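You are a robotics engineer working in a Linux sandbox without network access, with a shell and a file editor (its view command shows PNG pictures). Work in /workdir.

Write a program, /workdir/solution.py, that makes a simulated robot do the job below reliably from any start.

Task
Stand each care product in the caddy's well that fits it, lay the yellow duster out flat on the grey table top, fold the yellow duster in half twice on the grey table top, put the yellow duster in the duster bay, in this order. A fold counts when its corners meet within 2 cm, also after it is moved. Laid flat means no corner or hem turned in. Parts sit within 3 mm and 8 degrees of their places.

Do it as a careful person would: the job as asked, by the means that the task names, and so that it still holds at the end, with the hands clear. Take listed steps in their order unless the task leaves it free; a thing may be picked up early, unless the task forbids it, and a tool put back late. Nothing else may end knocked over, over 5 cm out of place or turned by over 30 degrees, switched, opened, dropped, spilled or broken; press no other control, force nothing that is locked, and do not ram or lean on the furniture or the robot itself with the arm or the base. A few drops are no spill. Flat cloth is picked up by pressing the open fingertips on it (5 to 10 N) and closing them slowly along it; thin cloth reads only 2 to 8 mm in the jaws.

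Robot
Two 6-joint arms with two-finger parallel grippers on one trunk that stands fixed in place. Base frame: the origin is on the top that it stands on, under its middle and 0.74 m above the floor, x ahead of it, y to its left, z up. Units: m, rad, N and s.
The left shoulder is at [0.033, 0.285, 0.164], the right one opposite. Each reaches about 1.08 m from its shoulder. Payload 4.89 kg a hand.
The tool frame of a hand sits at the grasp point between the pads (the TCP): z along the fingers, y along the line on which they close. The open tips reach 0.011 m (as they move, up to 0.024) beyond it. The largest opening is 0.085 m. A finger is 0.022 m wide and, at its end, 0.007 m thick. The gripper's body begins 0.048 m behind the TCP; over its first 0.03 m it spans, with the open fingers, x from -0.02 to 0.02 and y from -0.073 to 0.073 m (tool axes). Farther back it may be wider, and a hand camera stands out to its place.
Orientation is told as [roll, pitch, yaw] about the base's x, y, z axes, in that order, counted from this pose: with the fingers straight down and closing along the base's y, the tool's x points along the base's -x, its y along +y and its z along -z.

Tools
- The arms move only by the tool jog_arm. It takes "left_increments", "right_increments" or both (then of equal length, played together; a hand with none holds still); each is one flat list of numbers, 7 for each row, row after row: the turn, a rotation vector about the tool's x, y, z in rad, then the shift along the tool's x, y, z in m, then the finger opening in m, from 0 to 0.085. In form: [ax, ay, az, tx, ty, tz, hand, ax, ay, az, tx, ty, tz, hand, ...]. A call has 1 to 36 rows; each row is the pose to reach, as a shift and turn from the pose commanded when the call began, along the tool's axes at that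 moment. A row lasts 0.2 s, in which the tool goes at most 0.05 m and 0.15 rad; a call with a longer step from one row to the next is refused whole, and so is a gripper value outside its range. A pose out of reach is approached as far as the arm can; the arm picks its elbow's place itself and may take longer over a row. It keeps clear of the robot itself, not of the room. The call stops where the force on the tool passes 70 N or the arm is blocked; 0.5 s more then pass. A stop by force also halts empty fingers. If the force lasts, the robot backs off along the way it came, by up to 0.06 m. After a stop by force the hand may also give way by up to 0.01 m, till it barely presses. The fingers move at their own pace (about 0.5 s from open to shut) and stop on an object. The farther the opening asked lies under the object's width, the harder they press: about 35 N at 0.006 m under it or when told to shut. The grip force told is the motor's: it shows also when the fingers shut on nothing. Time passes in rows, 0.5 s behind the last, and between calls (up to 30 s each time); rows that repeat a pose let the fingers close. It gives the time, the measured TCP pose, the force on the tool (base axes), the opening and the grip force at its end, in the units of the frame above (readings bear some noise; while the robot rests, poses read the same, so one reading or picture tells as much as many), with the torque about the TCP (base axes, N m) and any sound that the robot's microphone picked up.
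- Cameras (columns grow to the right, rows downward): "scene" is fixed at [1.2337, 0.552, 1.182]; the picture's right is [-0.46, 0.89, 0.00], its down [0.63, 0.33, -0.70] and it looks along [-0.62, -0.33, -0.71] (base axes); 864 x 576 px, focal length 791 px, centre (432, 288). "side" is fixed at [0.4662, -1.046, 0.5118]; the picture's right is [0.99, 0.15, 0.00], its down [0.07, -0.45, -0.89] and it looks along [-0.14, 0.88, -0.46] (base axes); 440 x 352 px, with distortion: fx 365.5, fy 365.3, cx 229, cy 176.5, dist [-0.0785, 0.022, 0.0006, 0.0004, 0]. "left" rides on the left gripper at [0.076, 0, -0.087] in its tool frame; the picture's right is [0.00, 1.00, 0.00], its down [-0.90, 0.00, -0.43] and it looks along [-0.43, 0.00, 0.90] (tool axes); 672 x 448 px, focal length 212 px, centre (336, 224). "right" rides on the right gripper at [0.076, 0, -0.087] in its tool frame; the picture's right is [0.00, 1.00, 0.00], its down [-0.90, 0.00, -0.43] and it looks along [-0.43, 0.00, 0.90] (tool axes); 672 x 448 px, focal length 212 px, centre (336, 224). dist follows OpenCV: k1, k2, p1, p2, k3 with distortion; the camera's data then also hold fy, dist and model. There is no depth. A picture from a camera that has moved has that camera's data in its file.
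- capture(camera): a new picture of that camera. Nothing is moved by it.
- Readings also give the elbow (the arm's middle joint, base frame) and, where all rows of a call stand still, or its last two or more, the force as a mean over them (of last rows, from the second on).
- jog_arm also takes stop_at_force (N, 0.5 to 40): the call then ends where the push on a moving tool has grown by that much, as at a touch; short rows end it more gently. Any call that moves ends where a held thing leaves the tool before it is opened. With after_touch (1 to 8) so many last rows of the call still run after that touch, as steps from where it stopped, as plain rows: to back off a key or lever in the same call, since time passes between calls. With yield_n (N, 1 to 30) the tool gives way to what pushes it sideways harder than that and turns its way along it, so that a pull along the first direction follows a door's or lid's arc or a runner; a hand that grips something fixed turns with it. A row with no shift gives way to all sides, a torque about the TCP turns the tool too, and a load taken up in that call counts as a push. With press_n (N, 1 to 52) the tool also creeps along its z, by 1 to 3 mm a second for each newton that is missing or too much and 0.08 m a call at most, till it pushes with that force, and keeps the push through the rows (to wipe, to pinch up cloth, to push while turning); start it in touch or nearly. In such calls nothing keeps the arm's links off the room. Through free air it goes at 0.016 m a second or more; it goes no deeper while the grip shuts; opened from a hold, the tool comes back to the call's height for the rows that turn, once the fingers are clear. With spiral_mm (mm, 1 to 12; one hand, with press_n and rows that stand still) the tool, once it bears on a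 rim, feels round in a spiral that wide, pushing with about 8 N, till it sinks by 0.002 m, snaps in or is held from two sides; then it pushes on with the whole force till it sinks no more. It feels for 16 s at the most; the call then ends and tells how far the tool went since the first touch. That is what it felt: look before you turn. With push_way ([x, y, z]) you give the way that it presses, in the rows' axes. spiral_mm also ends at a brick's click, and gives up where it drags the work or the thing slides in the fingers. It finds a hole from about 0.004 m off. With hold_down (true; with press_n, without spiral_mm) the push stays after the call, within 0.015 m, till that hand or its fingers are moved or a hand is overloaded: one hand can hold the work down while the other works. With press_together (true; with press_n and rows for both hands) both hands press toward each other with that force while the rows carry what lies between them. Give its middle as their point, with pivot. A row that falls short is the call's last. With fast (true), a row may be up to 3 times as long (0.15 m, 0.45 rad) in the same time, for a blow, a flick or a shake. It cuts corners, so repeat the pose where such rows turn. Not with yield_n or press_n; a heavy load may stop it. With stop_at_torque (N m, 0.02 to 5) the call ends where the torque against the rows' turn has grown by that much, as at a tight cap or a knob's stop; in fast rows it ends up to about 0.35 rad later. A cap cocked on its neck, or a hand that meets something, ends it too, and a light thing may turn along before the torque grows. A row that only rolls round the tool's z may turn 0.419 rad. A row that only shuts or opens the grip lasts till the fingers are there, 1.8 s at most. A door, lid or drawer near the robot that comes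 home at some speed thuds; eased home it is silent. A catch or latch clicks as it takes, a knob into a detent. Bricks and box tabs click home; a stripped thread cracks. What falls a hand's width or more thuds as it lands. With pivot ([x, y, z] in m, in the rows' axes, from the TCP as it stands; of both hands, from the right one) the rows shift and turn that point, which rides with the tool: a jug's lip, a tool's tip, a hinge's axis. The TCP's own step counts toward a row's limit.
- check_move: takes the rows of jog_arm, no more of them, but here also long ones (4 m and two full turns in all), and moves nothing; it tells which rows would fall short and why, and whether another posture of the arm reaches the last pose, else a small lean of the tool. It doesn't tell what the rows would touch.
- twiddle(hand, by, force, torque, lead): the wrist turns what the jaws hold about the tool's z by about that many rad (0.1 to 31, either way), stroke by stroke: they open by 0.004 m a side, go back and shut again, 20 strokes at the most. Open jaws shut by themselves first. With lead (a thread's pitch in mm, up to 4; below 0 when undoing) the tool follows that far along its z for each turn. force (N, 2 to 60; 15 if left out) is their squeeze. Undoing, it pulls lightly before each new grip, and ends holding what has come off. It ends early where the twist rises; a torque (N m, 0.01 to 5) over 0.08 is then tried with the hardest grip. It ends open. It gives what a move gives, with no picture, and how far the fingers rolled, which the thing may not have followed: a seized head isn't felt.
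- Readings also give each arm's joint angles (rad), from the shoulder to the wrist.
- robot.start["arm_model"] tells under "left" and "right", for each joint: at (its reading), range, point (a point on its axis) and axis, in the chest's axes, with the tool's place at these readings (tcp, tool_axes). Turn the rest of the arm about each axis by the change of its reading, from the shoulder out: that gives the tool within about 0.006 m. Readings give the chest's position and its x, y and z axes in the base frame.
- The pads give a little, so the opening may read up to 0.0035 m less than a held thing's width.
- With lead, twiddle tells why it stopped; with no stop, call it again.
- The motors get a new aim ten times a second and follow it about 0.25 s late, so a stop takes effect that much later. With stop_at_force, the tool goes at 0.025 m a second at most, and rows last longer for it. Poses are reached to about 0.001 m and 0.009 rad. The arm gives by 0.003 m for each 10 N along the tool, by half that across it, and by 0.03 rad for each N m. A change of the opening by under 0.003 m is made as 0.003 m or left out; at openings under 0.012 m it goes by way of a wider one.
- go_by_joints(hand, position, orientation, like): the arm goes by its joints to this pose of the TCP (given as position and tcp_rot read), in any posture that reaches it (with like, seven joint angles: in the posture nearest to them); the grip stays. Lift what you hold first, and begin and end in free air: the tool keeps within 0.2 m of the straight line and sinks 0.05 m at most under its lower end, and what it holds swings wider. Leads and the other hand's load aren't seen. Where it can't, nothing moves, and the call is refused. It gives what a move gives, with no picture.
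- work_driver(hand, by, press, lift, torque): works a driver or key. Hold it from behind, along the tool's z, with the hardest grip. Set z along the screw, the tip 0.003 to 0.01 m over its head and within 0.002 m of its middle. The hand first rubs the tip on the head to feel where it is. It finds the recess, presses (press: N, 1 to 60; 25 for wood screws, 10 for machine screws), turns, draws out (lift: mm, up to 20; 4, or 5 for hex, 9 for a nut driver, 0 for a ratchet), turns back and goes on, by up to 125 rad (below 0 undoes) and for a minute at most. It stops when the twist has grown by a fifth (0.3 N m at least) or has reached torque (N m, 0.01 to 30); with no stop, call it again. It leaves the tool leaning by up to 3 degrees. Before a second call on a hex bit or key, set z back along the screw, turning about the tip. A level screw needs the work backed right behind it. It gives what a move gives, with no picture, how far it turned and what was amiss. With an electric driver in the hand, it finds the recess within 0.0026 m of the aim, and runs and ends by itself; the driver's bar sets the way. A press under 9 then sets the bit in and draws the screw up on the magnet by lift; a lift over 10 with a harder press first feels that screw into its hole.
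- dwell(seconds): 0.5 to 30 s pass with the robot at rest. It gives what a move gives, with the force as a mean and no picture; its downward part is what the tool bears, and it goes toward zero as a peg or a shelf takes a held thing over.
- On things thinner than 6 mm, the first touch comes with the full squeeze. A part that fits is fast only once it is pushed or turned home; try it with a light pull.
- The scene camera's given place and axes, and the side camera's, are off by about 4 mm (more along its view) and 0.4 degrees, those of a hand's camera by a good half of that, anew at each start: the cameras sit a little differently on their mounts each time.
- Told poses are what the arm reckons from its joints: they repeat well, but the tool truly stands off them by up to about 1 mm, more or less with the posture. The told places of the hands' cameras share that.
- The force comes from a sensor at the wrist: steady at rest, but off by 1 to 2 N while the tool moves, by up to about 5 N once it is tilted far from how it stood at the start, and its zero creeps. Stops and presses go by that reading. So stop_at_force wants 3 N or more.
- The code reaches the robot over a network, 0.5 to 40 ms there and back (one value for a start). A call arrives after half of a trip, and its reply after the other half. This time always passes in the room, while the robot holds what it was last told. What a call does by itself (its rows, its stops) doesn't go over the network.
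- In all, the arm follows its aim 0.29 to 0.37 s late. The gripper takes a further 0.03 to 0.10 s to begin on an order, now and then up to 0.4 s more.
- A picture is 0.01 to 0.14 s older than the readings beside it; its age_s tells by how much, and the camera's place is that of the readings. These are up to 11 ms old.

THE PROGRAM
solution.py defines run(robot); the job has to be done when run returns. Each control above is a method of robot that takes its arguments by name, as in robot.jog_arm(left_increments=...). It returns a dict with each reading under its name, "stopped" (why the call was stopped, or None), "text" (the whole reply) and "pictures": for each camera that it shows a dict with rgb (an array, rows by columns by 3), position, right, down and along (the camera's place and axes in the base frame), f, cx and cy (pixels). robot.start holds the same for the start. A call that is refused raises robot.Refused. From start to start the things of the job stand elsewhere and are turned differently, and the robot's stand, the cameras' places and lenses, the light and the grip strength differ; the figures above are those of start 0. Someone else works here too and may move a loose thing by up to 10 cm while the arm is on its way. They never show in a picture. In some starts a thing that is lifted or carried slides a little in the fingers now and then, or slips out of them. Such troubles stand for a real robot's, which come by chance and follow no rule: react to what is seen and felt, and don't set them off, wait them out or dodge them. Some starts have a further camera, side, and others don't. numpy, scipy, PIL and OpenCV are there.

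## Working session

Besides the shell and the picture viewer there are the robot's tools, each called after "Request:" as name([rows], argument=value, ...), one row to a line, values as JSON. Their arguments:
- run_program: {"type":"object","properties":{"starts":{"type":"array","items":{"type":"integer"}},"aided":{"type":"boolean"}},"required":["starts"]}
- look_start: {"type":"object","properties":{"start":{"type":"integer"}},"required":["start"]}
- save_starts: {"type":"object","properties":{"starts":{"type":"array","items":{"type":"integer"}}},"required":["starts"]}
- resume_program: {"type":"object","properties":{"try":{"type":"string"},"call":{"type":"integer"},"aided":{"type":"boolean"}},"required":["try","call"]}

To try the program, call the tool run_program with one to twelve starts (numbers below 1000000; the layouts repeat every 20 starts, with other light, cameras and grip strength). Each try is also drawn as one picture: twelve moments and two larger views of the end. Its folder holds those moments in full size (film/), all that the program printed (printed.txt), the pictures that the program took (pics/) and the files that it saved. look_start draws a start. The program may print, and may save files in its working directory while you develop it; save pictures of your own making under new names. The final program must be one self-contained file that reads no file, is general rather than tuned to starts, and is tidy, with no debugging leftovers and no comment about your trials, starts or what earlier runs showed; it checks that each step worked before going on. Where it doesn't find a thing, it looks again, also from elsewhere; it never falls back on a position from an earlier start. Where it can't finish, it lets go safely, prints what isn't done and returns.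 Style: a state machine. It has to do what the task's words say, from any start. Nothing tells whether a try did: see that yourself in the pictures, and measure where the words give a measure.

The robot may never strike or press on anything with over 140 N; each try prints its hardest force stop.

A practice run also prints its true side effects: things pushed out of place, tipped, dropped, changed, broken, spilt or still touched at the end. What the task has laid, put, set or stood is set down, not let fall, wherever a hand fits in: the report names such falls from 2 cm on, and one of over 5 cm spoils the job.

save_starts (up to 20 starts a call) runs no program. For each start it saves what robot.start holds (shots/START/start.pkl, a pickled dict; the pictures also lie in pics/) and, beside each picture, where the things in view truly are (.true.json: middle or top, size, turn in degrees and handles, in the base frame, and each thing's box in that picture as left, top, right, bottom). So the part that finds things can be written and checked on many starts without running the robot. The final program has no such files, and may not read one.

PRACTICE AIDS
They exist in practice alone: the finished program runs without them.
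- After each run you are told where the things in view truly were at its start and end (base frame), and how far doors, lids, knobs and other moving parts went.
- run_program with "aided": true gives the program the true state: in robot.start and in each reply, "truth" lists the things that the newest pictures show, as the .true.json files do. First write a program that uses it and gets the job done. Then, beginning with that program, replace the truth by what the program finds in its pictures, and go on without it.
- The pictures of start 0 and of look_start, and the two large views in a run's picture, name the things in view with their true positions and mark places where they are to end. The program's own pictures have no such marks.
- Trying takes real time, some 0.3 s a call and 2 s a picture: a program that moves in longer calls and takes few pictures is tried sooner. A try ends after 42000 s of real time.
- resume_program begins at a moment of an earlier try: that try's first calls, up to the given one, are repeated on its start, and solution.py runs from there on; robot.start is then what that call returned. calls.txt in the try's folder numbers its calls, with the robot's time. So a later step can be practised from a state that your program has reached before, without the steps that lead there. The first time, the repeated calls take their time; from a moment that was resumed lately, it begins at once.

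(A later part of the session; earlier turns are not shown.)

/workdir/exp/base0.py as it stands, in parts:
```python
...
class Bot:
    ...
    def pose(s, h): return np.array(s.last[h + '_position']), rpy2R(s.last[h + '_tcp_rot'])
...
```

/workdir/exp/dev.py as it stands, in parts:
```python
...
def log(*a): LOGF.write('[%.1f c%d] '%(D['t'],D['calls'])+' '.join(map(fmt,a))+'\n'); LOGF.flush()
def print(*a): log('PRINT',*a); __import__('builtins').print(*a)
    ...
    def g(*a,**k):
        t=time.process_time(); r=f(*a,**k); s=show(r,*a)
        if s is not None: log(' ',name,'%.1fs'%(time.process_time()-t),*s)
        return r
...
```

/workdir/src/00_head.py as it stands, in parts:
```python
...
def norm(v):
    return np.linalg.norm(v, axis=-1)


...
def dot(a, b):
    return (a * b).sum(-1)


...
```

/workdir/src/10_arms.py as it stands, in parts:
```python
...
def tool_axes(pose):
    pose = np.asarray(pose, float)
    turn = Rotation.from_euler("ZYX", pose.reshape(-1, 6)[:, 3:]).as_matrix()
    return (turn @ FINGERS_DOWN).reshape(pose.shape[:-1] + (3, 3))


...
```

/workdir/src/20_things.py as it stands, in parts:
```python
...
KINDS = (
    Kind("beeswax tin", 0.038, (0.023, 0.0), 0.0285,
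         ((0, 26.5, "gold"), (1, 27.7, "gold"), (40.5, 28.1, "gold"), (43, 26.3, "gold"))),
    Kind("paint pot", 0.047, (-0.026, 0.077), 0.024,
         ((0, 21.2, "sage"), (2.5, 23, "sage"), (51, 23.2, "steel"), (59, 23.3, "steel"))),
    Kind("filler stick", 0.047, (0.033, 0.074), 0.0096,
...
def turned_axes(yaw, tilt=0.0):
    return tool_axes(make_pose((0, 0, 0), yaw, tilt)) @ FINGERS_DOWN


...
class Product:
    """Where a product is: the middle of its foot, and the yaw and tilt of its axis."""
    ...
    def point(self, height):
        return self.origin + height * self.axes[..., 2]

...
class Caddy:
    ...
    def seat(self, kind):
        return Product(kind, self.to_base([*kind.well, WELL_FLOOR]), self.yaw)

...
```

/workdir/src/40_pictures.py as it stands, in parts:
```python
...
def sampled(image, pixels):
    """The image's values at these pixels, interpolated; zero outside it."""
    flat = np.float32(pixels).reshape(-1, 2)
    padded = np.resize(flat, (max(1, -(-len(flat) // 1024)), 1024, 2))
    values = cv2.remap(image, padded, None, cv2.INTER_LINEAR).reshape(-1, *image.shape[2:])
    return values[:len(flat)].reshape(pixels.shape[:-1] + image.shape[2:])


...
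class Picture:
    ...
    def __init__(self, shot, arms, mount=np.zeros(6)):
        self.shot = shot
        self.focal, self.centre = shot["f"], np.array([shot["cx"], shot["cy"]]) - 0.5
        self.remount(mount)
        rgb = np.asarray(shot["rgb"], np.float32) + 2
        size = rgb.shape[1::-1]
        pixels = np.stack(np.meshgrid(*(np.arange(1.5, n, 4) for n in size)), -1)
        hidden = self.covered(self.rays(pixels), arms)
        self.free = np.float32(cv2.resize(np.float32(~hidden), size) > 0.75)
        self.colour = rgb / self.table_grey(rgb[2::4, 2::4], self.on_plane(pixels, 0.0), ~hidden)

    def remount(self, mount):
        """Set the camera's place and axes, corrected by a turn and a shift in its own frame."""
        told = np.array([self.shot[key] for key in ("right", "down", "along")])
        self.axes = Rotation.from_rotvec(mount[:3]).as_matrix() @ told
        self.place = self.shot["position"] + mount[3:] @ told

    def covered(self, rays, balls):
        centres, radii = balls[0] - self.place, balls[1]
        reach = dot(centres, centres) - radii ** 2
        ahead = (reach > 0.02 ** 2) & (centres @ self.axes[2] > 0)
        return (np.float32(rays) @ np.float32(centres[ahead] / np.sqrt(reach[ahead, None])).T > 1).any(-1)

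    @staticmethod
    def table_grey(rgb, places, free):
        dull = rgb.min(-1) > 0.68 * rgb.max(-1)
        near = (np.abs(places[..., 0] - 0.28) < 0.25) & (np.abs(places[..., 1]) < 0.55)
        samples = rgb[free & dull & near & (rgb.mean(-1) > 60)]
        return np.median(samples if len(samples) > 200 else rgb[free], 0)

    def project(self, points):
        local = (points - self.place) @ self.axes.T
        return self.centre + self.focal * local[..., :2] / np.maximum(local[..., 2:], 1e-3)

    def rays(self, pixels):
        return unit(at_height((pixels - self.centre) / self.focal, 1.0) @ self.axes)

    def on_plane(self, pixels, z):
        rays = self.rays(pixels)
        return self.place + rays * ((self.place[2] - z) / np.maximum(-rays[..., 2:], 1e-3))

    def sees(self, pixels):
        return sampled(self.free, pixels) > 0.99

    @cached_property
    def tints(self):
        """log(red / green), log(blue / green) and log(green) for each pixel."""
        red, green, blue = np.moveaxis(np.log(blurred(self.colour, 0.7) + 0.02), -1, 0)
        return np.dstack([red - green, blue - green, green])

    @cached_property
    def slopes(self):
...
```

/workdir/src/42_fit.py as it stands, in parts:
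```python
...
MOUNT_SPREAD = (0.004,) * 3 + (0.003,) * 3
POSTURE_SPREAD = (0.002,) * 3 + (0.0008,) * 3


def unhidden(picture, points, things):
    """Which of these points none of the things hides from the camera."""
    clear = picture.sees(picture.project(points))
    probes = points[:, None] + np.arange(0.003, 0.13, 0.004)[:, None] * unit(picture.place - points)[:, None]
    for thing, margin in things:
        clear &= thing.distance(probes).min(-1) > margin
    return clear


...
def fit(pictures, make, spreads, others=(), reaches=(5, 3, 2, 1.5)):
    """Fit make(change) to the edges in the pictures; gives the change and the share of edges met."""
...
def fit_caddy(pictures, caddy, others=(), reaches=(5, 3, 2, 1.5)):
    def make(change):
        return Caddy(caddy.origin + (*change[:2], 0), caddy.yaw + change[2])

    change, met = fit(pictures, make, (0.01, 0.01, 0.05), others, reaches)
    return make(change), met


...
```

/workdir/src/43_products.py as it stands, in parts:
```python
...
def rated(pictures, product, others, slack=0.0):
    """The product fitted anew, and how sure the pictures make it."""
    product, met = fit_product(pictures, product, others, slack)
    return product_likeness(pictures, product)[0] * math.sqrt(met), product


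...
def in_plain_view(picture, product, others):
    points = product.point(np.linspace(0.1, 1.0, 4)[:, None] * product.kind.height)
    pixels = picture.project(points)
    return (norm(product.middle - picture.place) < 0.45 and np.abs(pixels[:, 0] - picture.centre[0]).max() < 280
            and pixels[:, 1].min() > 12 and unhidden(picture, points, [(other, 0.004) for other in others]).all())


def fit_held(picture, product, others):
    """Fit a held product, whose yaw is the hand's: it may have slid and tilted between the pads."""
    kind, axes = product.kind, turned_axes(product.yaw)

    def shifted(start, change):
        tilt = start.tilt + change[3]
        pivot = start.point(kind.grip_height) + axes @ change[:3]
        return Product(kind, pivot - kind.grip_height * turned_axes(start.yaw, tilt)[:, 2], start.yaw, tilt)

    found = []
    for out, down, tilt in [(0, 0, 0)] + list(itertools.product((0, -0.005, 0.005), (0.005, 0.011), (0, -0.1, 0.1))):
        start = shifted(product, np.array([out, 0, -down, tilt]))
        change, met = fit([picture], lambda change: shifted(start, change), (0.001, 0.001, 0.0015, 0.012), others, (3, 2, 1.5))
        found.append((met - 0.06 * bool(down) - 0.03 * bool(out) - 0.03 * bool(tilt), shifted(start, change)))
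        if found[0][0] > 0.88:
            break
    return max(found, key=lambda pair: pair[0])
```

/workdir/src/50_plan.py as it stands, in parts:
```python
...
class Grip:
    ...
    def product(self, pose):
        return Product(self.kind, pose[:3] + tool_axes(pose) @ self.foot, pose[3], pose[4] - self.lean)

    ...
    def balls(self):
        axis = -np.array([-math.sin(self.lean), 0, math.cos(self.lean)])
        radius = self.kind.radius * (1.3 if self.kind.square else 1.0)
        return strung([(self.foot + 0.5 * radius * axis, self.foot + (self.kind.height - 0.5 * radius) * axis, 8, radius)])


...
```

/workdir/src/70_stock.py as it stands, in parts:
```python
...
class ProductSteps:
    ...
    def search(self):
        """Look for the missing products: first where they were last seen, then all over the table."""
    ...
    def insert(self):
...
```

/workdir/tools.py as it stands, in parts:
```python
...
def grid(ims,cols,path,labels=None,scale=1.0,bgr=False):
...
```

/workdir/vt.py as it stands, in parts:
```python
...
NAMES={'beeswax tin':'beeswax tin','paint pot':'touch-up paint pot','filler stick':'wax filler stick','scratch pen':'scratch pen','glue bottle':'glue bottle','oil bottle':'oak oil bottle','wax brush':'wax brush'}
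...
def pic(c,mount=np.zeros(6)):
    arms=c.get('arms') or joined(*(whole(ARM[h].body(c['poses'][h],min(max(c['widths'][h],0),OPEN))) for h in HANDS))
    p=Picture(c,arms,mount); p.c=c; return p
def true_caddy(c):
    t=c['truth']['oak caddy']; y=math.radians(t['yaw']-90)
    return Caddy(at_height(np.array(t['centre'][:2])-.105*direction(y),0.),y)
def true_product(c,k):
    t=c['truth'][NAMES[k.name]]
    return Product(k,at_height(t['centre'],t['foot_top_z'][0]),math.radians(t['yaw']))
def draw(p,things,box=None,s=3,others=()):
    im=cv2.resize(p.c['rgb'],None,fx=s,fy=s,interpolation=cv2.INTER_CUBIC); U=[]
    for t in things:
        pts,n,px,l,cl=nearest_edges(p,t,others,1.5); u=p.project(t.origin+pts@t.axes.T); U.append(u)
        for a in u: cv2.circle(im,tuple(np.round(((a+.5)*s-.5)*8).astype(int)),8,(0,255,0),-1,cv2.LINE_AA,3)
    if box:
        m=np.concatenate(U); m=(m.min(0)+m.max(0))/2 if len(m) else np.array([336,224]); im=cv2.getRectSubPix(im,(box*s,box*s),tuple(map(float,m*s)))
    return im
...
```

```bash
cd /workdir; cat > exp/t_held2.py <<'EOF'
import sys; sys.path.insert(0,'/workdir')
from vt import *
def load(run,n):
    c=pickle.load(open(glob.glob(f'runs/{run}/cap_{n:03d}_*.pkl')[0],'rb')); c['rgb']=cv2.imdecode(c['png'],1)[:,:,::-1].copy(); return c
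if __name__=='__main__':
  ims=[];lab=[]
  for run,n,k in (('008_start3',31,3),('008_start6',52,2),('008_start6',57,3),('008_start11',28,2),('008_start11',37,3),('008_start14',32,3),('008_start9',17,1),('008_start11',77,6)):
    c=load(run,n); k=KINDS[k]; p=pic(c,c['mount']); T=true_product(c,k); pose=c['poses'][c['cam']]; T.yaw=pose[3]
    print(run,n,c['mount']*1000,pose, (T.origin-pose[:3])@tool_axes(pose)*1000)
    im=draw(p,[T],None,3); ims.append(im[450:1000,830:1190]); lab.append(run[4:]+' %d'%n)
  tools.grid(ims,4,'v/g.png',lab,1)
EOF
python3 exp/t_held2.py; grep -h "calibrate" runs/008_start*/log.txt | cut -c1-200
```

```text
008_start3 31 [ 0.3   0.28  0.52  3.03  2.16 -0.53] [ 0.25  0.35  0.2   2.88 -0.35  0.  ] [19.73  0.12 72.01]
008_start6 52 [-0.09 -0.98 -2.39 -0.52  0.66  0.2 ] [0.31 0.3  0.19 3.14 0.   0.  ] [-2.3   0.52 62.  ]
008_start6 57 [-1.96  3.54  1.77  1.76 -0.78 -2.12] [ 0.24  0.25  0.2  -0.01 -0.   -0.  ] [-1.78  0.51 74.4 ]
008_start11 28 [-3.35  2.89 -3.9   2.93 -0.43 -2.21] [ 0.26  0.35  0.19  3.14 -0.    0.01] [ 2.05 -0.26 61.69]
008_start11 37 [-3.35  2.89 -3.9   2.93 -0.43 -2.21] [ 0.19  0.3   0.2   1.3  -0.18  0.  ] [12.48 -0.01 75.49]
008_start14 32 [-2.66  2.95 -0.22 -0.3   0.   -1.83] [ 0.25  0.45  0.19 -0.78  0.26  0.  ] [-12.03   0.4   69.96]
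008_start9 17 [-0.39  1.08 -2.21  0.86 -0.91  1.68] [ 0.25  0.5   0.18 -1.04  0.44 -0.  ] [-20.89  -0.29  53.51]
008_start11 77 [-3.35  2.89 -3.9   2.93 -0.43 -2.21] [ 0.19  0.25  0.21 -1.33  0.26 -0.01] [-19.18   0.55  84.29]
[13.7 c9]   calibrate 0.2s [0.2791, 0.3788, 0.0] [3.6287, -0.6584, -2.6004, -0.4248, -1.9466, -0.3803] 0.9824
[29.9 c19]   calibrate 0.3s [0.2811, 0.3798, 0.0] [2.1462, 2.1335, -0.1171, -2.648, 0.5779, -1.7993] 0.9653
[17.3 c9]   calibrate 0.2s [0.2795, 0.2793, 0.0] [-2.1061, -0.6366, -0.3867, -1.5538, -1.3217, 1.9307] 0.9771
[37.7 c19]   calibrate 0.3s [0.2814, 0.2794, 0.0] [-0.9415, 1.3826, -1.3722, 2.6443, 0.5472, 1.8494] 0.9795
[15.5 c9]   calibrate 0.2s [0.2289, 0.2792, 0.0] [-3.3516, 2.8915, -3.8986, 2.9307, -0.4333, -2.2079] 0.8879
[35.9 c19]   calibrate 0.3s [0.2318, 0.2792, 0.0] [0.8279, 0.2805, -0.4697, -2.0211, 3.0823, -1.8256] 0.9534
[11.4 c9]   calibrate 0.3s [0.2802, 0.4311, 0.0] [-3.0477, 0.669, 1.413, -0.584, -0.9307, 3.3964] 0.9668
[27.8 c17]   calibrate 0.2s [0.2788, 0.4298, 0.0] [-0.727, 1.7774, 0.666, -3.0422, 2.287, 1.1308] 0.9699
[13.8 c9]   calibrate 0.3s [0.2792, 0.4293, 0.0] [-2.7794, 0.3403, 0.0341, 1.4952, -1.2313, -0.4697] 0.9375
[28.0 c17]   calibrate 0.2s [0.2809, 0.4301, 0.0] [-2.6556, 2.9484, -0.2241, -0.2969, 0.0025, -1.8294] 0.9729
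[13.5 c9]   calibrate 0.2s [0.2801, 0.3295, 0.0] [1.5043, -2.4102, -1.1132, 0.6051, 1.7587, 1.062] 0.9791
[28.1 c17]   calibrate 0.2s [0.2818, 0.3301, 0.0] [0.2743, 0.0842, -1.4488, -1.4011, -0.5224, 1.6114] 0.9716
[13.9 c9]   calibrate 0.3s [0.2789, 0.3297, 0.0] [0.731, 6.4752, 3.1527, 1.7529, 0.2525, -3.14] 0.9324
[29.0 c17]   calibrate 0.1s [0.2817, 0.3295, 0.0] [3.0892, -2.4027, -0.5334, -0.456, 0.7385, -3.7246] 0.969
[13.7 c9]   calibrate 0.2s [0.2796, 0.3307, 0.0] [2.0707, 3.2958, 1.7646, 2.5722, 2.0942, -6.2726] 0.9203
[28.2 c17]   calibrate 0.2s [0.2794, 0.3307, 0.0] [0.3046, 0.2828, 0.5209, 3.032, 2.1556, -0.5293] 0.9724
[14.1 c9]   calibrate 0.2s [0.2809, 0.2798, 0.0] [-4.7827, -0.5103, -0.3201, -1.2874, 1.0773, 1.7189] 0.9782
[35.0 c19]   calibrate 0.2s [0.2804, 0.281, 0.0] [0.959, 0.9003, -3.489, 0.8992, 0.0678, -2.6454] 0.9689
[13.3 c9]   calibrate 0.2s [0.2795, 0.231, 0.0] [-1.9638, 3.5425, 1.7747, 1.764, -0.7769, -2.1189] 0.8503
[34.7 c19]   calibrate 0.2s [0.2796, 0.2297, 0.0] [-0.0945, -0.9785, -2.3918, -0.5242, 0.6649, 0.1996] 0.9744
[13.8 c9]   calibrate 0.2s [0.2795, 0.3291, 0.0] [-1.1268, 0.9661, 0.4128, -0.9313, 2.9659, -1.2304] 0.9708
[28.4 c17]   calibrate 0.2s [0.2816, 0.3299, 0.0] [2.0316, 2.1536, -0.0259, -0.8261, 1.7649, 3.1497] 0.9384
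[13.0 c9]   calibrate 0.3s [0.2797, 0.4307, 0.0] [-3.8735, -4.2321, -2.4005, -0.0399, 0.926, -1.56] 0.9797
[29.7 c17]   calibrate 0.2s [0.28, 0.4288, 0.0] [-0.394, 1.0763, -2.2102, 0.8584, -0.9142, 1.6836] 0.9711
```

View /workdir/v/g.png

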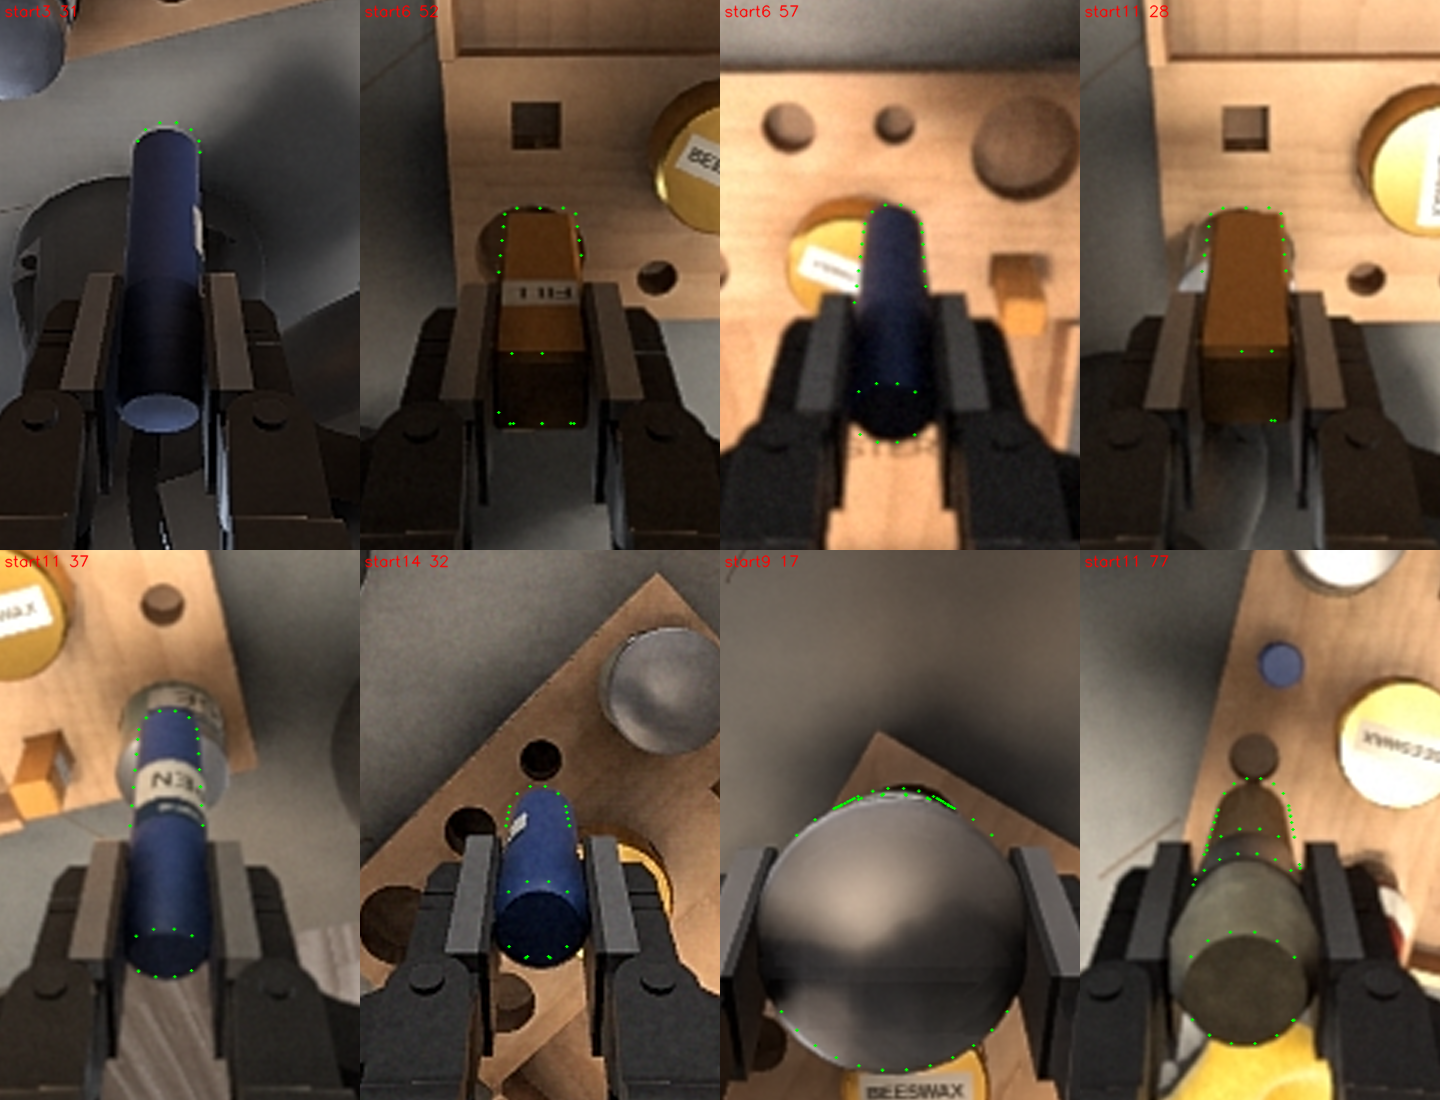

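```bash
cd /workdir; cat > exp/t_slides.py <<'EOF'
import sys; sys.path.insert(0,'/workdir')
from vt import *
for r in sorted(glob.glob('runs/004_start*')):
    last={}
    for f in sorted(glob.glob(r+'/cap_*.pkl')):
        tag=f.split('cap_')[1][4:-4]
        if not tag.startswith(('gripped','above')): continue
        c=pickle.load(open(f,'rb')); t=c['tag'].split(' ',1)
        if c['cam']=='scene': continue
        k=[k for k in KINDS if k.name==t[1]][0]; T=c['truth'][NAMES[k.name]]; pose=c['poses'][c['cam']]
        loc=(np.array(T['centre'])-pose[:3])@turned_axes(pose[3])
        if t[0]=='gripped': last[k]=loc
        elif k in last and (norm(loc-last[k])>.002 or T['tilt']>2): print(r[5:],k.name,(loc-last[k])*1000,T['tilt'],'pitch %.2f'%pose[4])
EOF
python3 exp/t_slides.py
```

```text
004_start3 filler stick [ 0.23  0.02 -2.6 ] 0 pitch -0.01
004_start3 glue bottle [ 0.8  1.2 -3.8] 0 pitch 0.00
004_start4 glue bottle [ 0.8 -0.4 -3.7] 0 pitch 0.00
004_start7 wax brush [ 1.46 -0.27 -7.4 ] 1 pitch 0.00
```

```bash
cd /workdir; python3 - <<'EOF'
p='src/40_pictures.py'; s=open(p).read()
a=s.index('        hidden = self.covered(self.rays(pixels), arms)'); b=s.index('    def remount')
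s=s[:a]+'''        ranges = self.free_ranges(self.rays(pixels), arms)
        self.nearness = cv2.resize(1 / ranges, size)
        self.free = np.float32(self.nearness < 0.25)
        self.colour = rgb / self.table_grey(rgb[2::4, 2::4], self.on_plane(pixels, 0.0), np.isinf(ranges))

'''+s[b:]
a=s.index('    def covered'); b=s.index('    @staticmethod')
s=s[:a]+'''    def free_ranges(self, rays, balls):
        """How far each ray goes before it meets one of the balls."""
        centres, radii = balls[0] - self.place, balls[1]
        ahead = (dot(centres, centres) - radii ** 2 > 0.02 ** 2) & (centres @ self.axes[2] > 0)
        centres, radii = np.float32(centres[ahead]), np.float32(radii[ahead])
        met = np.float32(rays) @ centres.T > np.sqrt(dot(centres, centres) - radii ** 2)
        return np.where(met, norm(centres) - radii, np.inf).min(-1, initial=np.inf)

'''+s[b:]
s=s.replace('''        return sampled(self.free, pixels) > 0.99

''','''        return sampled(self.free, pixels) > 0.99

    def shows(self, points):
        """Which points lie in the picture with no arm in front of them."""
        pixels = self.project(points)
        inside = ((pixels > 0) & (pixels < np.subtract(self.free.shape[::-1], 1))).all(-1)
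        return inside & (sampled(self.nearness, pixels) * norm(points - self.place) < 0.6)

''')
open(p,'w').write(s)
p='src/42_fit.py'; s=open(p).read()
s=s.replace("    clear = picture.sees(picture.project(points))\n","    clear = picture.shows(points)\n")
open(p,'w').write(s)
EOF
cat > exp/t_held3.py <<'EOF'
import sys; sys.path.insert(0,'/workdir'); sys.path.insert(0,'/workdir/exp')
from vt import *
import re,os
from t_held2 import load
def cases():
    out=[]
    for f in sorted(r for p in sys.argv[1:] for r in glob.glob(f'runs/{p}_start*/log.txt')):
        first=True
        for l in open(f):
            if ' STATE ' in l: first=True
            m=re.search(r'cap (\d+) (\w+) ',l)
            if m: cap=int(m[1])
            m=re.search(r'fit_held \S+ (\S+) (.*?)@',l)
            if m: out.append((f[5:-8],cap,[k for k in KINDS if k.name==m[2]][0],first)); first=False
    return out
def fit2(picture,product,others,spreads,downs,pen):
    kind, axes = product.kind, turned_axes(product.yaw)
    def shifted(start, change):
        tilt = start.tilt + change[3]
        pivot = start.point(kind.grip_height) + axes @ change[:3]
        return Product(kind, pivot - kind.grip_height * turned_axes(start.yaw, tilt)[:, 2], start.yaw, tilt)
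    found=[]
    for down in downs:
        start=shifted(product,np.array([0,0,-down,0]))
        change,met=fit([picture],lambda change: shifted(start,change),spreads,others,(3,2,1.5))
        found.append((met-pen*bool(down),shifted(start,change)))
    return max(found,key=lambda p:p[0])
V={'old':lambda *a:fit_held(*a),'a':lambda *a:fit2(*a,(.001,.001,.0015,.012),(0,.004,.008,.012),.06),'b':lambda *a:fit2(*a,(.0005,.0005,.0015,.005),(0,.004,.008,.012),.06),'c':lambda *a:fit2(*a,(.0003,.0005,.0015,.003),(0,.004,.008,.012),.06)}
E={v:[] for v in V}; rng=np.random.default_rng(0)
for run,n,k,first in cases():
    c=load(run,n); t=c['truth'][NAMES[k.name]]
    if t['tilt']>2 or t['foot_top_z'][0]<.03: continue
    p=pic(c,c['mount']); T=true_product(c,k); T.yaw=c['poses'][c['cam']][3]; TC=true_caddy(c)
    others=[true_product(c,o) for o in KINDS if o is not k and NAMES[o.name] in c['truth'] and c['truth'][NAMES[o.name]]['tilt']<10]
    cad,cm=fit_caddy([p],TC,others+[T]); bias=cad.seat(k).origin-TC.seat(k).origin
    if cm<.6: bias*=0
    for slid in (0,.007):
        S=Product(k,T.origin+bias+(*rng.normal(0,.0007,2),slid),T.yaw)
        for v,f in V.items():
            met,F=f(p,S,others)
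            if met<.5: F=S
            e=(F.origin-T.origin-bias)@turned_axes(T.yaw)*1000; E[v].append([*e,met,slid])
            if v!='old' and (norm(e[:2])>2.2 or abs(e[2])>4) : print(v,run,n,k.name,slid,e.round(1),'%.2f'%met)
for v in V:
    e=np.array(E[v]); print(v,len(e),'mean',e[:,:4].mean(0),'std',e[:,:3].std(0),'lat>2',(norm(e[:,:2])>2).sum(),'lat>3',(norm(e[:,:2])>3).sum(),'z>4',(abs(e[:,2])>4).sum())
EOF
time python3 exp/t_held3.py 008
```

```text
c 008_start0 43 wax brush 0.007 [-0.9 -0.   7. ] 0.46
a 008_start0 44 wax brush 0.007 [0.5 0.8 7. ] 0.49
b 008_start0 44 wax brush 0.007 [0.5 0.8 7. ] 0.43
c 008_start0 44 wax brush 0.007 [0.5 0.8 7. ] 0.44
c 008_start1 14 beeswax tin 0.007 [-1.3  0.   7. ] 0.35
a 008_start11 28 filler stick 0.007 [ 1.8  0.5 -4.3] 0.52
b 008_start11 28 filler stick 0.007 [ 0.  -0.7  7. ] 0.44
c 008_start11 28 filler stick 0.007 [ 0.  -0.7  7. ] 0.46
b 008_start11 29 filler stick 0.007 [ 1.7 -0.9  7. ] 0.46
c 008_start11 29 filler stick 0.007 [ 1.7 -0.9  7. ] 0.46
a 008_start11 33 scratch pen 0.007 [0.3 0.3 7. ] 0.24
b 008_start11 33 scratch pen 0.007 [0.3 0.3 7. ] 0.22
c 008_start11 33 scratch pen 0.007 [0.3 0.3 7. ] 0.22
a 008_start11 42 glue bottle 0.007 [ 0. -1.  7.] 0.41
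b 008_start11 42 glue bottle 0.007 [ 0. -1.  7.] 0.36
c 008_start11 42 glue bottle 0.007 [ 0. -1.  7.] 0.35
c 008_start11 47 oil bottle 0.007 [-0.4 -0.1  7. ] 0.36
a 008_start11 48 oil bottle 0.007 [-0.2 -1.   7. ] 0.42
b 008_start11 48 oil bottle 0.007 [-0.2 -1.   7. ] 0.32
c 008_start11 48 oil bottle 0.007 [-0.2 -1.   7. ] 0.30
a 008_start11 77 wax brush 0.007 [ 2.4  1.1 -3.9] 0.55
b 008_start11 77 wax brush 0.007 [0.1 0.7 7. ] 0.49
c 008_start11 77 wax brush 0.007 [0.1 0.7 7. ] 0.48
c 008_start12 12 beeswax tin 0.007 [-1.4 -0.2  7. ] 0.40
b 008_start12 22 filler stick 0.007 [-0.2  1.2  7. ] 0.48
c 008_start12 22 filler stick 0.007 [-0.2  1.2  7. ] 0.44
b 008_start12 28 scratch pen 0.007 [-0.6  0.1  7. ] 0.55
c 008_start12 28 scratch pen 0.007 [-1.2  0.2  7. ] 0.50
c 008_start12 38 oil bottle 0.007 [-1.6 -1.6  7. ] 0.44
c 008_start14 12 beeswax tin 0.007 [-0.9 -0.8  7. ] 0.50
a 008_start14 13 beeswax tin 0.007 [-2.2 -0.8  7. ] 0.49
b 008_start14 13 beeswax tin 0.007 [-2.2 -0.8  7. ] 0.36
c 008_start14 13 beeswax tin 0.007 [-2.2 -0.8  7. ] 0.33
b 008_start14 27 filler stick 0.007 [0.2 0.4 8.6] 0.53
b 008_start14 28 filler stick 0 [-0.6  0.6 -7.1] 0.58
c 008_start14 28 filler stick 0 [-0.6  0.6 -7.1] 0.57
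b 008_start14 28 filler stick 0.007 [ 0.6 -0.6  7. ] 0.50
a 008_start14 32 scratch pen 0.007 [-1.5 -0.1  6.4] 0.66
b 008_start14 32 scratch pen 0.007 [-1.5  0.1  6.4] 0.57
c 008_start14 32 scratch pen 0.007 [-1.6  0.1  6.3] 0.57
a 008_start14 42 oil bottle 0.007 [ 0.4 -0.6  7. ] 0.47
b 008_start14 42 oil bottle 0.007 [ 0.4 -0.6  7. ] 0.45
c 008_start14 42 oil bottle 0.007 [ 0.4 -0.6  7. ] 0.44
a 008_start14 43 oil bottle 0.007 [-0.4 -1.3  7. ] 0.45
b 008_start14 43 oil bottle 0.007 [-0.4 -1.3  7. ] 0.44
c 008_start14 43 oil bottle 0.007 [-0.4 -1.3  7. ] 0.44
c 008_start17 12 beeswax tin 0.007 [-0.5 -0.9  6.1] 0.52
c 008_start17 13 beeswax tin 0.007 [-0.8  0.2  7. ] 0.45
c 008_start17 18 paint pot 0.007 [ 1.1 -2.4  7. ] 0.41
a 008_start17 43 wax brush 0.007 [ 0.7  0.2 -5.8] 0.51
b 008_start17 43 wax brush 0.007 [ 1.  -0.1  7. ] 0.44
c 008_start17 43 wax brush 0.007 [ 1.  -0.1  7. ] 0.44
c 008_start19 13 beeswax tin 0.007 [-1.4  1.1  7. ] 0.41
c 008_start19 37 oil bottle 0.007 [-0.7 -0.4  7. ] 0.48
c 008_start3 16 beeswax tin 0.007 [-1.4  1.2  7. ] 0.37
c 008_start3 17 beeswax tin 0.007 [-1.   0.6  7. ] 0.49
b 008_start5 23 filler stick 0.007 [-1.8 -0.1  5.6] 0.55
c 008_start5 23 filler stick 0.007 [-1.8 -0.1  5.5] 0.55
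b 008_start5 24 filler stick 0.007 [0.1 1.  7. ] 0.48
c 008_start5 24 filler stick 0.007 [0.1 1.  7. ] 0.41
b 008_start5 28 scratch pen 0.007 [-1.7  2.1  7. ] 0.16
c 008_start5 28 scratch pen 0.007 [-1.7  2.1  7. ] 0.15
b 008_start6 57 scratch pen 0.007 [1.3 0.2 7. ] 0.46
c 008_start6 57 scratch pen 0.007 [1.3 0.2 7. ] 0.45
b 008_start6 58 scratch pen 0.007 [0.4 0.3 7. ] 0.46
c 008_start6 58 scratch pen 0.007 [0.4 0.3 7. ] 0.45
a 008_start6 74 wax brush 0 [2.1 1.  0.4] 0.65
a 008_start6 74 wax brush 0.007 [2.1 0.9 0.4] 0.57
a 008_start6 75 wax brush 0.007 [-0.7 -0.5  7. ] 0.49
b 008_start6 75 wax brush 0.007 [-0.7 -0.5  7. ] 0.41
c 008_start6 75 wax brush 0.007 [-0.7 -0.5  7. ] 0.37
c 008_start7 17 paint pot 0.007 [1.  0.4 7. ] 0.47
b 008_start7 22 filler stick 0.007 [-0.5  0.9  7. ] 0.34
c 008_start7 22 filler stick 0.007 [-0.5  0.9  7. ] 0.33
c 008_start7 37 oil bottle 0.007 [-1.1  0.   7. ] 0.45
b 008_start9 23 filler stick 0.007 [0.4 0.6 7. ] 0.44
c 008_start9 23 filler stick 0.007 [0.4 0.6 7. ] 0.44
a 008_start9 45 wax brush 0.007 [-1.6 -1.3  7. ] 0.28
b 008_start9 45 wax brush 0.007 [-1.6 -1.3  7. ] 0.28
c 008_start9 45 wax brush 0.007 [-1.6 -1.3  7. ] 0.29
old 334 mean [0.65 0.08 0.52 0.73] std [1.09 0.5  1.48] lat>2 27 lat>3 13 z>4 11
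a 334 mean [0.43 0.07 0.63 0.72] std [0.72 0.51 1.47] lat>2 9 lat>3 0 z>4 12
b 334 mean [0.26 0.07 1.13 0.69] std [0.63 0.51 1.88] lat>2 4 lat>3 0 z>4 26
c 334 mean [0.1  0.06 1.43 0.66] std [0.64 0.54 2.17] lat>2 5 lat>3 0 z>4 39
real	2m15.045s
user	2m13.688s
sys	0m0.307s
```

```bash
cd /workdir; python3 - <<'EOF'
p='src/43_products.py'
import glob
p=[f for f in glob.glob('src/*.py') if 'def fit_held' in open(f).read()][0]; s=open(p).read()
a=s.index('def fit_held'); b=s.index('    return max(found, key=lambda pair: pair[0])',a)
s=s[:a]+'''def fit_held(picture, product, others):
    """Fit a held product, whose yaw is the hand's: it may have slid down between the pads, or, seldom, tilted."""
    kind, axes, found = product.kind, turned_axes(product.yaw), []

    def shifted(change):
        tilt = product.tilt + change[3]
        pivot = product.point(kind.grip_height) + axes @ change[:3]
        return Product(kind, pivot - kind.grip_height * turned_axes(product.yaw, tilt)[:, 2], product.yaw, tilt)

    for tilt, down in itertools.product((0, -0.1, 0.1), (0, 0.004, 0.008, 0.012)):
        start, doubt = np.array([0, 0, -down, tilt]), 0.06 * bool(down) + 0.2 * bool(tilt)
        if all(score < 0.95 - doubt for score, _ in found):
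            change, met = fit([picture], lambda change: shifted(start + change), HELD_SPREAD, others, (3, 2, 1.5))
            found.append((met - doubt, shifted(start + change)))
'''+s[b:]
open(p,'w').write(s)
p='src/42_fit.py'; s=open(p).read()
s=s.replace("POSTURE_SPREAD = (0.002,) * 3 + (0.0008,) * 3\n","POSTURE_SPREAD = (0.002,) * 3 + (0.0008,) * 3\nHELD_SPREAD = (0.001, 0.001, 0.0015, 0.012)\n")
open(p,'w').write(s)
EOF
cat > exp/t_review.py <<'EOF'
import sys; sys.path.insert(0,'/workdir')
from vt import *
R=[]
for run in sorted(r for p in sys.argv[1:] for r in glob.glob(f'runs/{p}_start*')):
    for f in sorted(glob.glob(run+'/cap_*.pkl')):
        tag=f.split('cap_')[1][4:-4]
        if tag not in('insert','search','check_wells','pick'): continue
        c=pickle.load(open(f,'rb'))
        if c['cam']=='scene' or 'oak caddy' not in c['truth'] or c['widths'][c['cam']]<0: continue
        if tag=='insert' and c['poses'][c['cam']][2]<.14: continue
        c['rgb']=cv2.imdecode(c['png'],1)[:,:,::-1].copy(); p=pic(c,c['mount']); TC=true_caddy(c)
        P={k:true_product(c,k) for k in KINDS if NAMES[k.name] in c['truth']}
        if any(q.origin[2]>.03 for q in P.values()): continue
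        cad,cm=fit_caddy([p],TC,list(P.values()))
        if cm<.55 or tag=='pick': cad=TC
        for k in KINDS:
            S=cad.seat(k); there=k in P and norm(P[k].origin-S.origin)<.005; others=[q for o,q in P.items() if o is not k]
            if in_plain_view(p,S,others):
                sc,_=rated([p],S,others); R.append((there,sc,k.name,run[5:],f.split('cap_')[1][:3],tag,norm(S.middle-p.place),cm))
for there in (True,False):
    for k in KINDS:
        x=[r[1] for r in R if r[0]==there and r[2]==k.name]; print(there,k.name,len(x),np.percentile(x,[0,5,25,50,75,95,100]))
for r in R:
    if r[0] and r[1]<.22 : print(r)
EOF
time python3 exp/t_review.py 008 | sed 's/np.float64//g'
```

```text
True beeswax tin 113 [0.13 0.14 0.3  0.35 0.38 0.43 0.45]
True paint pot 94 [0.26 0.33 0.38 0.42 0.55 0.6  0.64]
True filler stick 90 [0.17 0.27 0.3  0.34 0.38 0.44 0.53]
True scratch pen 63 [0.29 0.34 0.38 0.43 0.51 0.55 0.57]
True glue bottle 60 [0.25 0.29 0.34 0.4  0.45 0.55 0.61]
True oil bottle 52 [0.28 0.3  0.36 0.4  0.44 0.49 0.51]
True wax brush 34 [0.26 0.28 0.37 0.4  0.44 0.48 0.53]Traceback (most recent call last):
  File "/workdir/exp/t_review.py", line 22, in <module>
    x=[r[1] for r in R if r[0]==there and r[2]==k.name]; print(there,k.name,len(x),np.percentile(x,[0,5,25,50,75,95,100]))
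                                                                                   ~~~~~~~~~~~~~^^^^^^^^^^^^^^^^^^^^^^^^^
    return _quantile_unchecked(
        a, q, axis, out, overwrite_input, method, keepdims, weights)
    return _ureduce(a,
                    func=_quantile_ureduce_func,
    ...<5 lines>...
                    overwrite_input=overwrite_input,
                    method=method)
    r = func(a, **kwargs)
    result = _quantile(arr,
                       quantiles=q,
    ...<2 lines>...
                       out=out,
                       weights=wgt)
    slices_having_nans = np.isnan(arr[-1, ...])
                                  ~~~^^^^^^^^^
IndexError: index -1 is out of bounds for axis 0 with size 0

real	1m1.241s
user	1m0.480s
sys	0m0.524s
```

```bash
cd /workdir; sed -i 's/x=\[r\[1\] for r in R if r\[0\]==there and r\[2\]==k.name\];/x=[r[1] for r in R if r[0]==there and r[2]==k.name] or [0];/' exp/t_review.py; python3 exp/t_review.py 008 | sed 's/np.float64//g' | tail -22; grep -n "review\|STATE SEARCH\|STATE CHECK" runs/008_start{6,11,14,3}/log.txt | cut -c1-170
```

```text
True oil bottle 52 [0.28 0.3  0.36 0.4  0.44 0.49 0.51]
True wax brush 34 [0.26 0.28 0.37 0.4  0.44 0.48 0.53]
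False beeswax tin 1 [0. 0. 0. 0. 0. 0. 0.]
False paint pot 18 [0.   0.   0.02 0.03 0.05 0.07 0.07]
False filler stick 22 [0.04 0.05 0.07 0.09 0.12 0.16 0.16]
False scratch pen 45 [0.   0.01 0.02 0.02 0.03 0.09 0.12]
False glue bottle 48 [0.   0.02 0.03 0.03 0.04 0.04 0.05]
False oil bottle 67 [0.   0.02 0.03 0.05 0.06 0.09 0.11]
False wax brush 75 [0.   0.01 0.03 0.06 0.09 0.11 0.18]
(np.True_, (0.13817110296954827), 'beeswax tin', '008_start1', '046', 'check_wells', (0.2880457376676672), (0.9811763394140405))
(np.True_, (0.19941826425017864), 'filler stick', '008_start11', '049', 'insert', (0.3251305429111467), (0.79226706483765))
(np.True_, (0.13689794000362623), 'beeswax tin', '008_start11', '050', 'search', (0.3117464584076629), (0.904489368135244))
(np.True_, (0.15996819500353218), 'beeswax tin', '008_start11', '051', 'pick', (0.42405877301349), (0.5107819656357578))
(np.True_, (0.1384305394623674), 'beeswax tin', '008_start11', '064', 'search', (0.31384643196961215), (0.879596115247938))
(np.True_, (0.12907278650786347), 'beeswax tin', '008_start11', '080', 'check_wells', (0.2918369161876283), (0.9527972658845147))
(np.True_, (0.21351331016462932), 'beeswax tin', '008_start12', '024', 'insert', (0.25276232080835226), (0.9574595973393119))
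(np.True_, (0.1250763647991954), 'beeswax tin', '008_start14', '050', 'check_wells', (0.29137514475549803), (0.9336375439167875))
(np.True_, (0.21027773650093923), 'beeswax tin', '008_start3', '034', 'search', (0.32635588396089354), (0.9101109363271479))
(np.True_, (0.12633685525777247), 'beeswax tin', '008_start5', '046', 'check_wells', (0.28803691991758634), (0.9681721634923941))
(np.True_, (0.13311691491282918), 'beeswax tin', '008_start7', '045', 'check_wells', (0.2914984903135118), (0.9679359849230851))
(np.True_, (0.16964319316644852), 'filler stick', '008_start9', '029', 'insert', (0.2863990914885152), (0.8406624831482713))
(np.True_, (0.1350039084949423), 'beeswax tin', '008_start9', '030', 'search', (0.3120053250432023), (0.9557800613766869))
runs/008_start6/log.txt:31:[34.7 c19] STATE SEARCH
runs/008_start6/log.txt:34:[45.4 c21]   review 0.1s missing [paint pot]
runs/008_start6/log.txt:39:[49.1 c23]   review 0.1s missing [paint pot]
runs/008_start6/log.txt:78:[76.5 c40]   review 0.1s missing [paint pot]
runs/008_start6/log.txt:87:[82.1 c42]   review 0.1s missing [paint pot]
runs/008_start6/log.txt:91:[82.1 c42] STATE SEARCH
runs/008_start6/log.txt:94:[87.9 c44]   review 0.1s missing [paint pot]
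runs/008_start6/log.txt:99:[92.1 c46]   review 0.1s missing [paint pot]
runs/008_start6/log.txt:104:[98.4 c48]   review 0.1s missing [paint pot]
runs/008_start6/log.txt:114:[132.0 c50]   review 0.1s missing [paint pot]
runs/008_start6/log.txt:119:[139.4 c52]   review 0.1s missing [paint pot]
runs/008_start6/log.txt:128:[145.2 c54]   review 0.1s missing [paint pot]
runs/008_start6/log.txt:137:[150.8 c56]   review 0.1s missing [paint pot]
runs/008_start6/log.txt:141:[150.8 c56] STATE SEARCH
runs/008_start6/log.txt:144:[155.8 c58]   review 0.1s missing [paint pot]
runs/008_start6/log.txt:153:[161.1 c60]   review 0.1s missing [paint pot]
runs/008_start6/log.txt:166:[163.3 c62] STATE SEARCH
runs/008_start6/log.txt:169:[168.3 c64]   review 0.1s missing [paint pot]
runs/008_start6/log.txt:174:[172.5 c66]   review 0.1s missing [paint pot]
runs/008_start6/log.txt:179:[180.5 c68]   review 0.0s missing [paint pot]
runs/008_start6/log.txt:189:[214.1 c70]   review 0.1s missing [paint pot]
runs/008_start6/log.txt:194:[221.4 c72]   review 0.1s missing [paint pot]
runs/008_start6/log.txt:203:[227.2 c74]   review 0.1s missing [paint pot]
runs/008_start6/log.txt:212:[232.8 c76]   review 0.1s missing [paint pot]
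runs/008_start6/log.txt:216:[232.8 c76] STATE SEARCH
runs/008_start6/log.txt:219:[237.7 c78]   review 0.1s missing [paint pot]
runs/008_start6/log.txt:228:[243.8 c80]   review 0.1s missing [paint pot]
runs/008_start6/log.txt:237:[246.9 c82]   review 0.1s missing [paint pot]
runs/008_start6/log.txt:241:[246.9 c82] STATE SEARCH
runs/008_start6/log.txt:244:[251.8 c84]   review 0.1s missing [paint pot]
runs/008_start6/log.txt:249:[257.3 c86]   review 0.1s missing [paint pot]
runs/008_start6/log.txt:254:[265.3 c88]   review 0.0s missing [paint pot]
runs/008_start6/log.txt:264:[298.0 c90]   review 0.1s missing [paint pot]
runs/008_start6/log.txt:269:[304.4 c92]   review 0.1s missing [paint pot]
runs/008_start6/log.txt:278:[307.6 c94]   review 0.1s missing [paint pot]
runs/008_start6/log.txt:283:[307.6 c94] STATE SEARCH
runs/008_start6/log.txt:286:[310.3 c96]   review 0.1s missing [paint pot]
runs/008_start6/log.txt:291:[314.5 c98]   review 0.1s missing [paint pot]
runs/008_start6/log.txt:296:[321.8 c100]   review 0.1s missing [paint pot]
runs/008_start6/log.txt:306:[354.5 c102]   review 0.1s missing [paint pot]
runs/008_start6/log.txt:379:[425.7 c139]   review 0.1s missing [scratch pen]
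runs/008_start6/log.txt:381:[425.7 c139] STATE SEARCH
runs/008_start6/log.txt:385:[428.5 c141]   review 0.1s missing [scratch pen]
runs/008_start6/log.txt:484:[498.8 c186] STATE CHECK_WELLS
runs/008_start11/log.txt:32:[35.9 c19] STATE SEARCH
runs/008_start11/log.txt:68:[70.4 c36]   review 0.1s missing [paint pot]
runs/008_start11/log.txt:276:[254.7 c141]   review 0.1s missing [filler stick]
runs/008_start11/log.txt:278:[254.7 c141] STATE SEARCH
runs/008_start11/log.txt:282:[256.9 c143]   review 0.1s missing [beeswax tin, filler stick]
runs/008_start11/log.txt:295:[262.1 c145] STATE SEARCH
runs/008_start11/log.txt:298:[266.6 c147]   review 0.1s missing [beeswax tin]
runs/008_start11/log.txt:303:[270.2 c149]   review 0.0s missing [beeswax tin]
runs/008_start11/log.txt:308:[276.4 c151]   review 0.0s missing [beeswax tin]
runs/008_start11/log.txt:318:[302.8 c153]   review 0.0s missing [beeswax tin]
runs/008_start11/log.txt:323:[308.1 c155]   review 0.1s missing [beeswax tin]
runs/008_start11/log.txt:328:[313.9 c157]   review 0.0s missing [beeswax tin]
runs/008_start11/log.txt:333:[319.1 c159]   review 0.1s missing [beeswax tin]
runs/008_start11/log.txt:338:[323.9 c161]   review 0.0s missing [beeswax tin]
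runs/008_start11/log.txt:344:[328.8 c163]   review 0.1s missing [beeswax tin, filler stick]
runs/008_start11/log.txt:350:[335.9 c165]   review 0.0s missing [filler stick]
runs/008_start11/log.txt:356:[340.9 c167]   review 0.1s missing [filler stick]
runs/008_start11/log.txt:365:[347.6 c169]   review 0.1s missing [filler stick]
runs/008_start11/log.txt:369:[347.6 c169] STATE SEARCH
runs/008_start11/log.txt:373:[353.6 c171]   review 0.1s missing [beeswax tin, filler stick]
runs/008_start11/log.txt:386:[359.3 c173] STATE SEARCH
runs/008_start11/log.txt:389:[363.8 c175]   review 0.1s missing [beeswax tin]
runs/008_start11/log.txt:394:[367.5 c177]   review 0.0s missing [beeswax tin]
runs/008_start11/log.txt:399:[372.6 c179]   review 0.0s missing [beeswax tin]
runs/008_start11/log.txt:409:[398.1 c181]   review 0.0s missing [beeswax tin]
runs/008_start11/log.txt:414:[403.1 c183]   review 0.1s missing [beeswax tin]
runs/008_start11/log.txt:419:[408.7 c185]   review 0.0s missing [beeswax tin]
runs/008_start11/log.txt:424:[413.9 c187]   review 0.1s missing [beeswax tin]
runs/008_start11/log.txt:429:[418.8 c189]   review 0.0s missing [beeswax tin]
runs/008_start11/log.txt:435:[423.9 c191]   review 0.1s missing [beeswax tin]
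runs/008_start11/log.txt:471:[450.2 c207] STATE CHECK_WELLS
runs/008_start11/log.txt:475:[454.2 c209]   review 0.1s missing [beeswax tin]
runs/008_start11/log.txt:476:[454.2 c209] STATE SEARCH
runs/008_start11/log.txt:480:[456.4 c211]   review 0.1s missing [beeswax tin]
runs/008_start11/log.txt:498:[467.5 c216] STATE SEARCH
runs/008_start11/log.txt:501:[471.3 c218]   review 0.1s missing [beeswax tin]
runs/008_start11/log.txt:506:[474.8 c220]   review 0.0s missing [beeswax tin]
runs/008_start11/log.txt:511:[479.7 c222]   review 0.0s missing [beeswax tin]
runs/008_start11/log.txt:521:[503.9 c224]   review 0.0s missing [beeswax tin]
runs/008_start11/log.txt:526:[508.6 c226]   review 0.0s missing [beeswax tin]
runs/008_start11/log.txt:531:[513.9 c228]   review 0.0s missing [beeswax tin]
runs/008_start11/log.txt:536:[518.9 c230]   review 0.0s missing [beeswax tin]
runs/008_start11/log.txt:541:[523.5 c232]   review 0.0s missing [beeswax tin]
runs/008_start11/log.txt:547:[528.4 c234]   review 0.1s missing [beeswax tin]
runs/008_start11/log.txt:552:[528.4 c234] STATE CHECK_WELLS
runs/008_start14/log.txt:30:[28.0 c17] STATE SEARCH
runs/008_start14/log.txt:89:[77.1 c46]   review 0.1s missing [paint pot]
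runs/008_start14/log.txt:91:[77.1 c46] STATE SEARCH
runs/008_start14/log.txt:94:[81.0 c48]   review 0.1s missing [paint pot]
runs/008_start14/log.txt:280:[225.7 c139] STATE CHECK_WELLS
runs/008_start14/log.txt:284:[231.4 c141]   review 0.2s missing [beeswax tin]
runs/008_start14/log.txt:285:[231.4 c141] STATE SEARCH
runs/008_start14/log.txt:289:[234.5 c143]   review 0.1s missing [beeswax tin]
runs/008_start14/log.txt:294:[234.5 c143] STATE CHECK_WELLS
runs/008_start3/log.txt:29:[28.2 c17] STATE SEARCH
runs/008_start3/log.txt:32:[39.5 c19]   review 0.1s missing [filler stick]
runs/008_start3/log.txt:55:[51.6 c27] STATE SEARCH
runs/008_start3/log.txt:58:[53.5 c29]   review 0.1s missing [beeswax tin]
runs/008_start3/log.txt:183:[146.9 c90]   review 0.1s missing [scratch pen]
runs/008_start3/log.txt:185:[146.9 c90] STATE SEARCH
runs/008_start3/log.txt:189:[152.4 c92]   review 0.1s missing [beeswax tin, scratch pen]
runs/008_start3/log.txt:196:[157.3 c94]   review 0.1s missing [beeswax tin, scratch pen]
runs/008_start3/log.txt:297:[235.6 c140] STATE CHECK_WELLS
```

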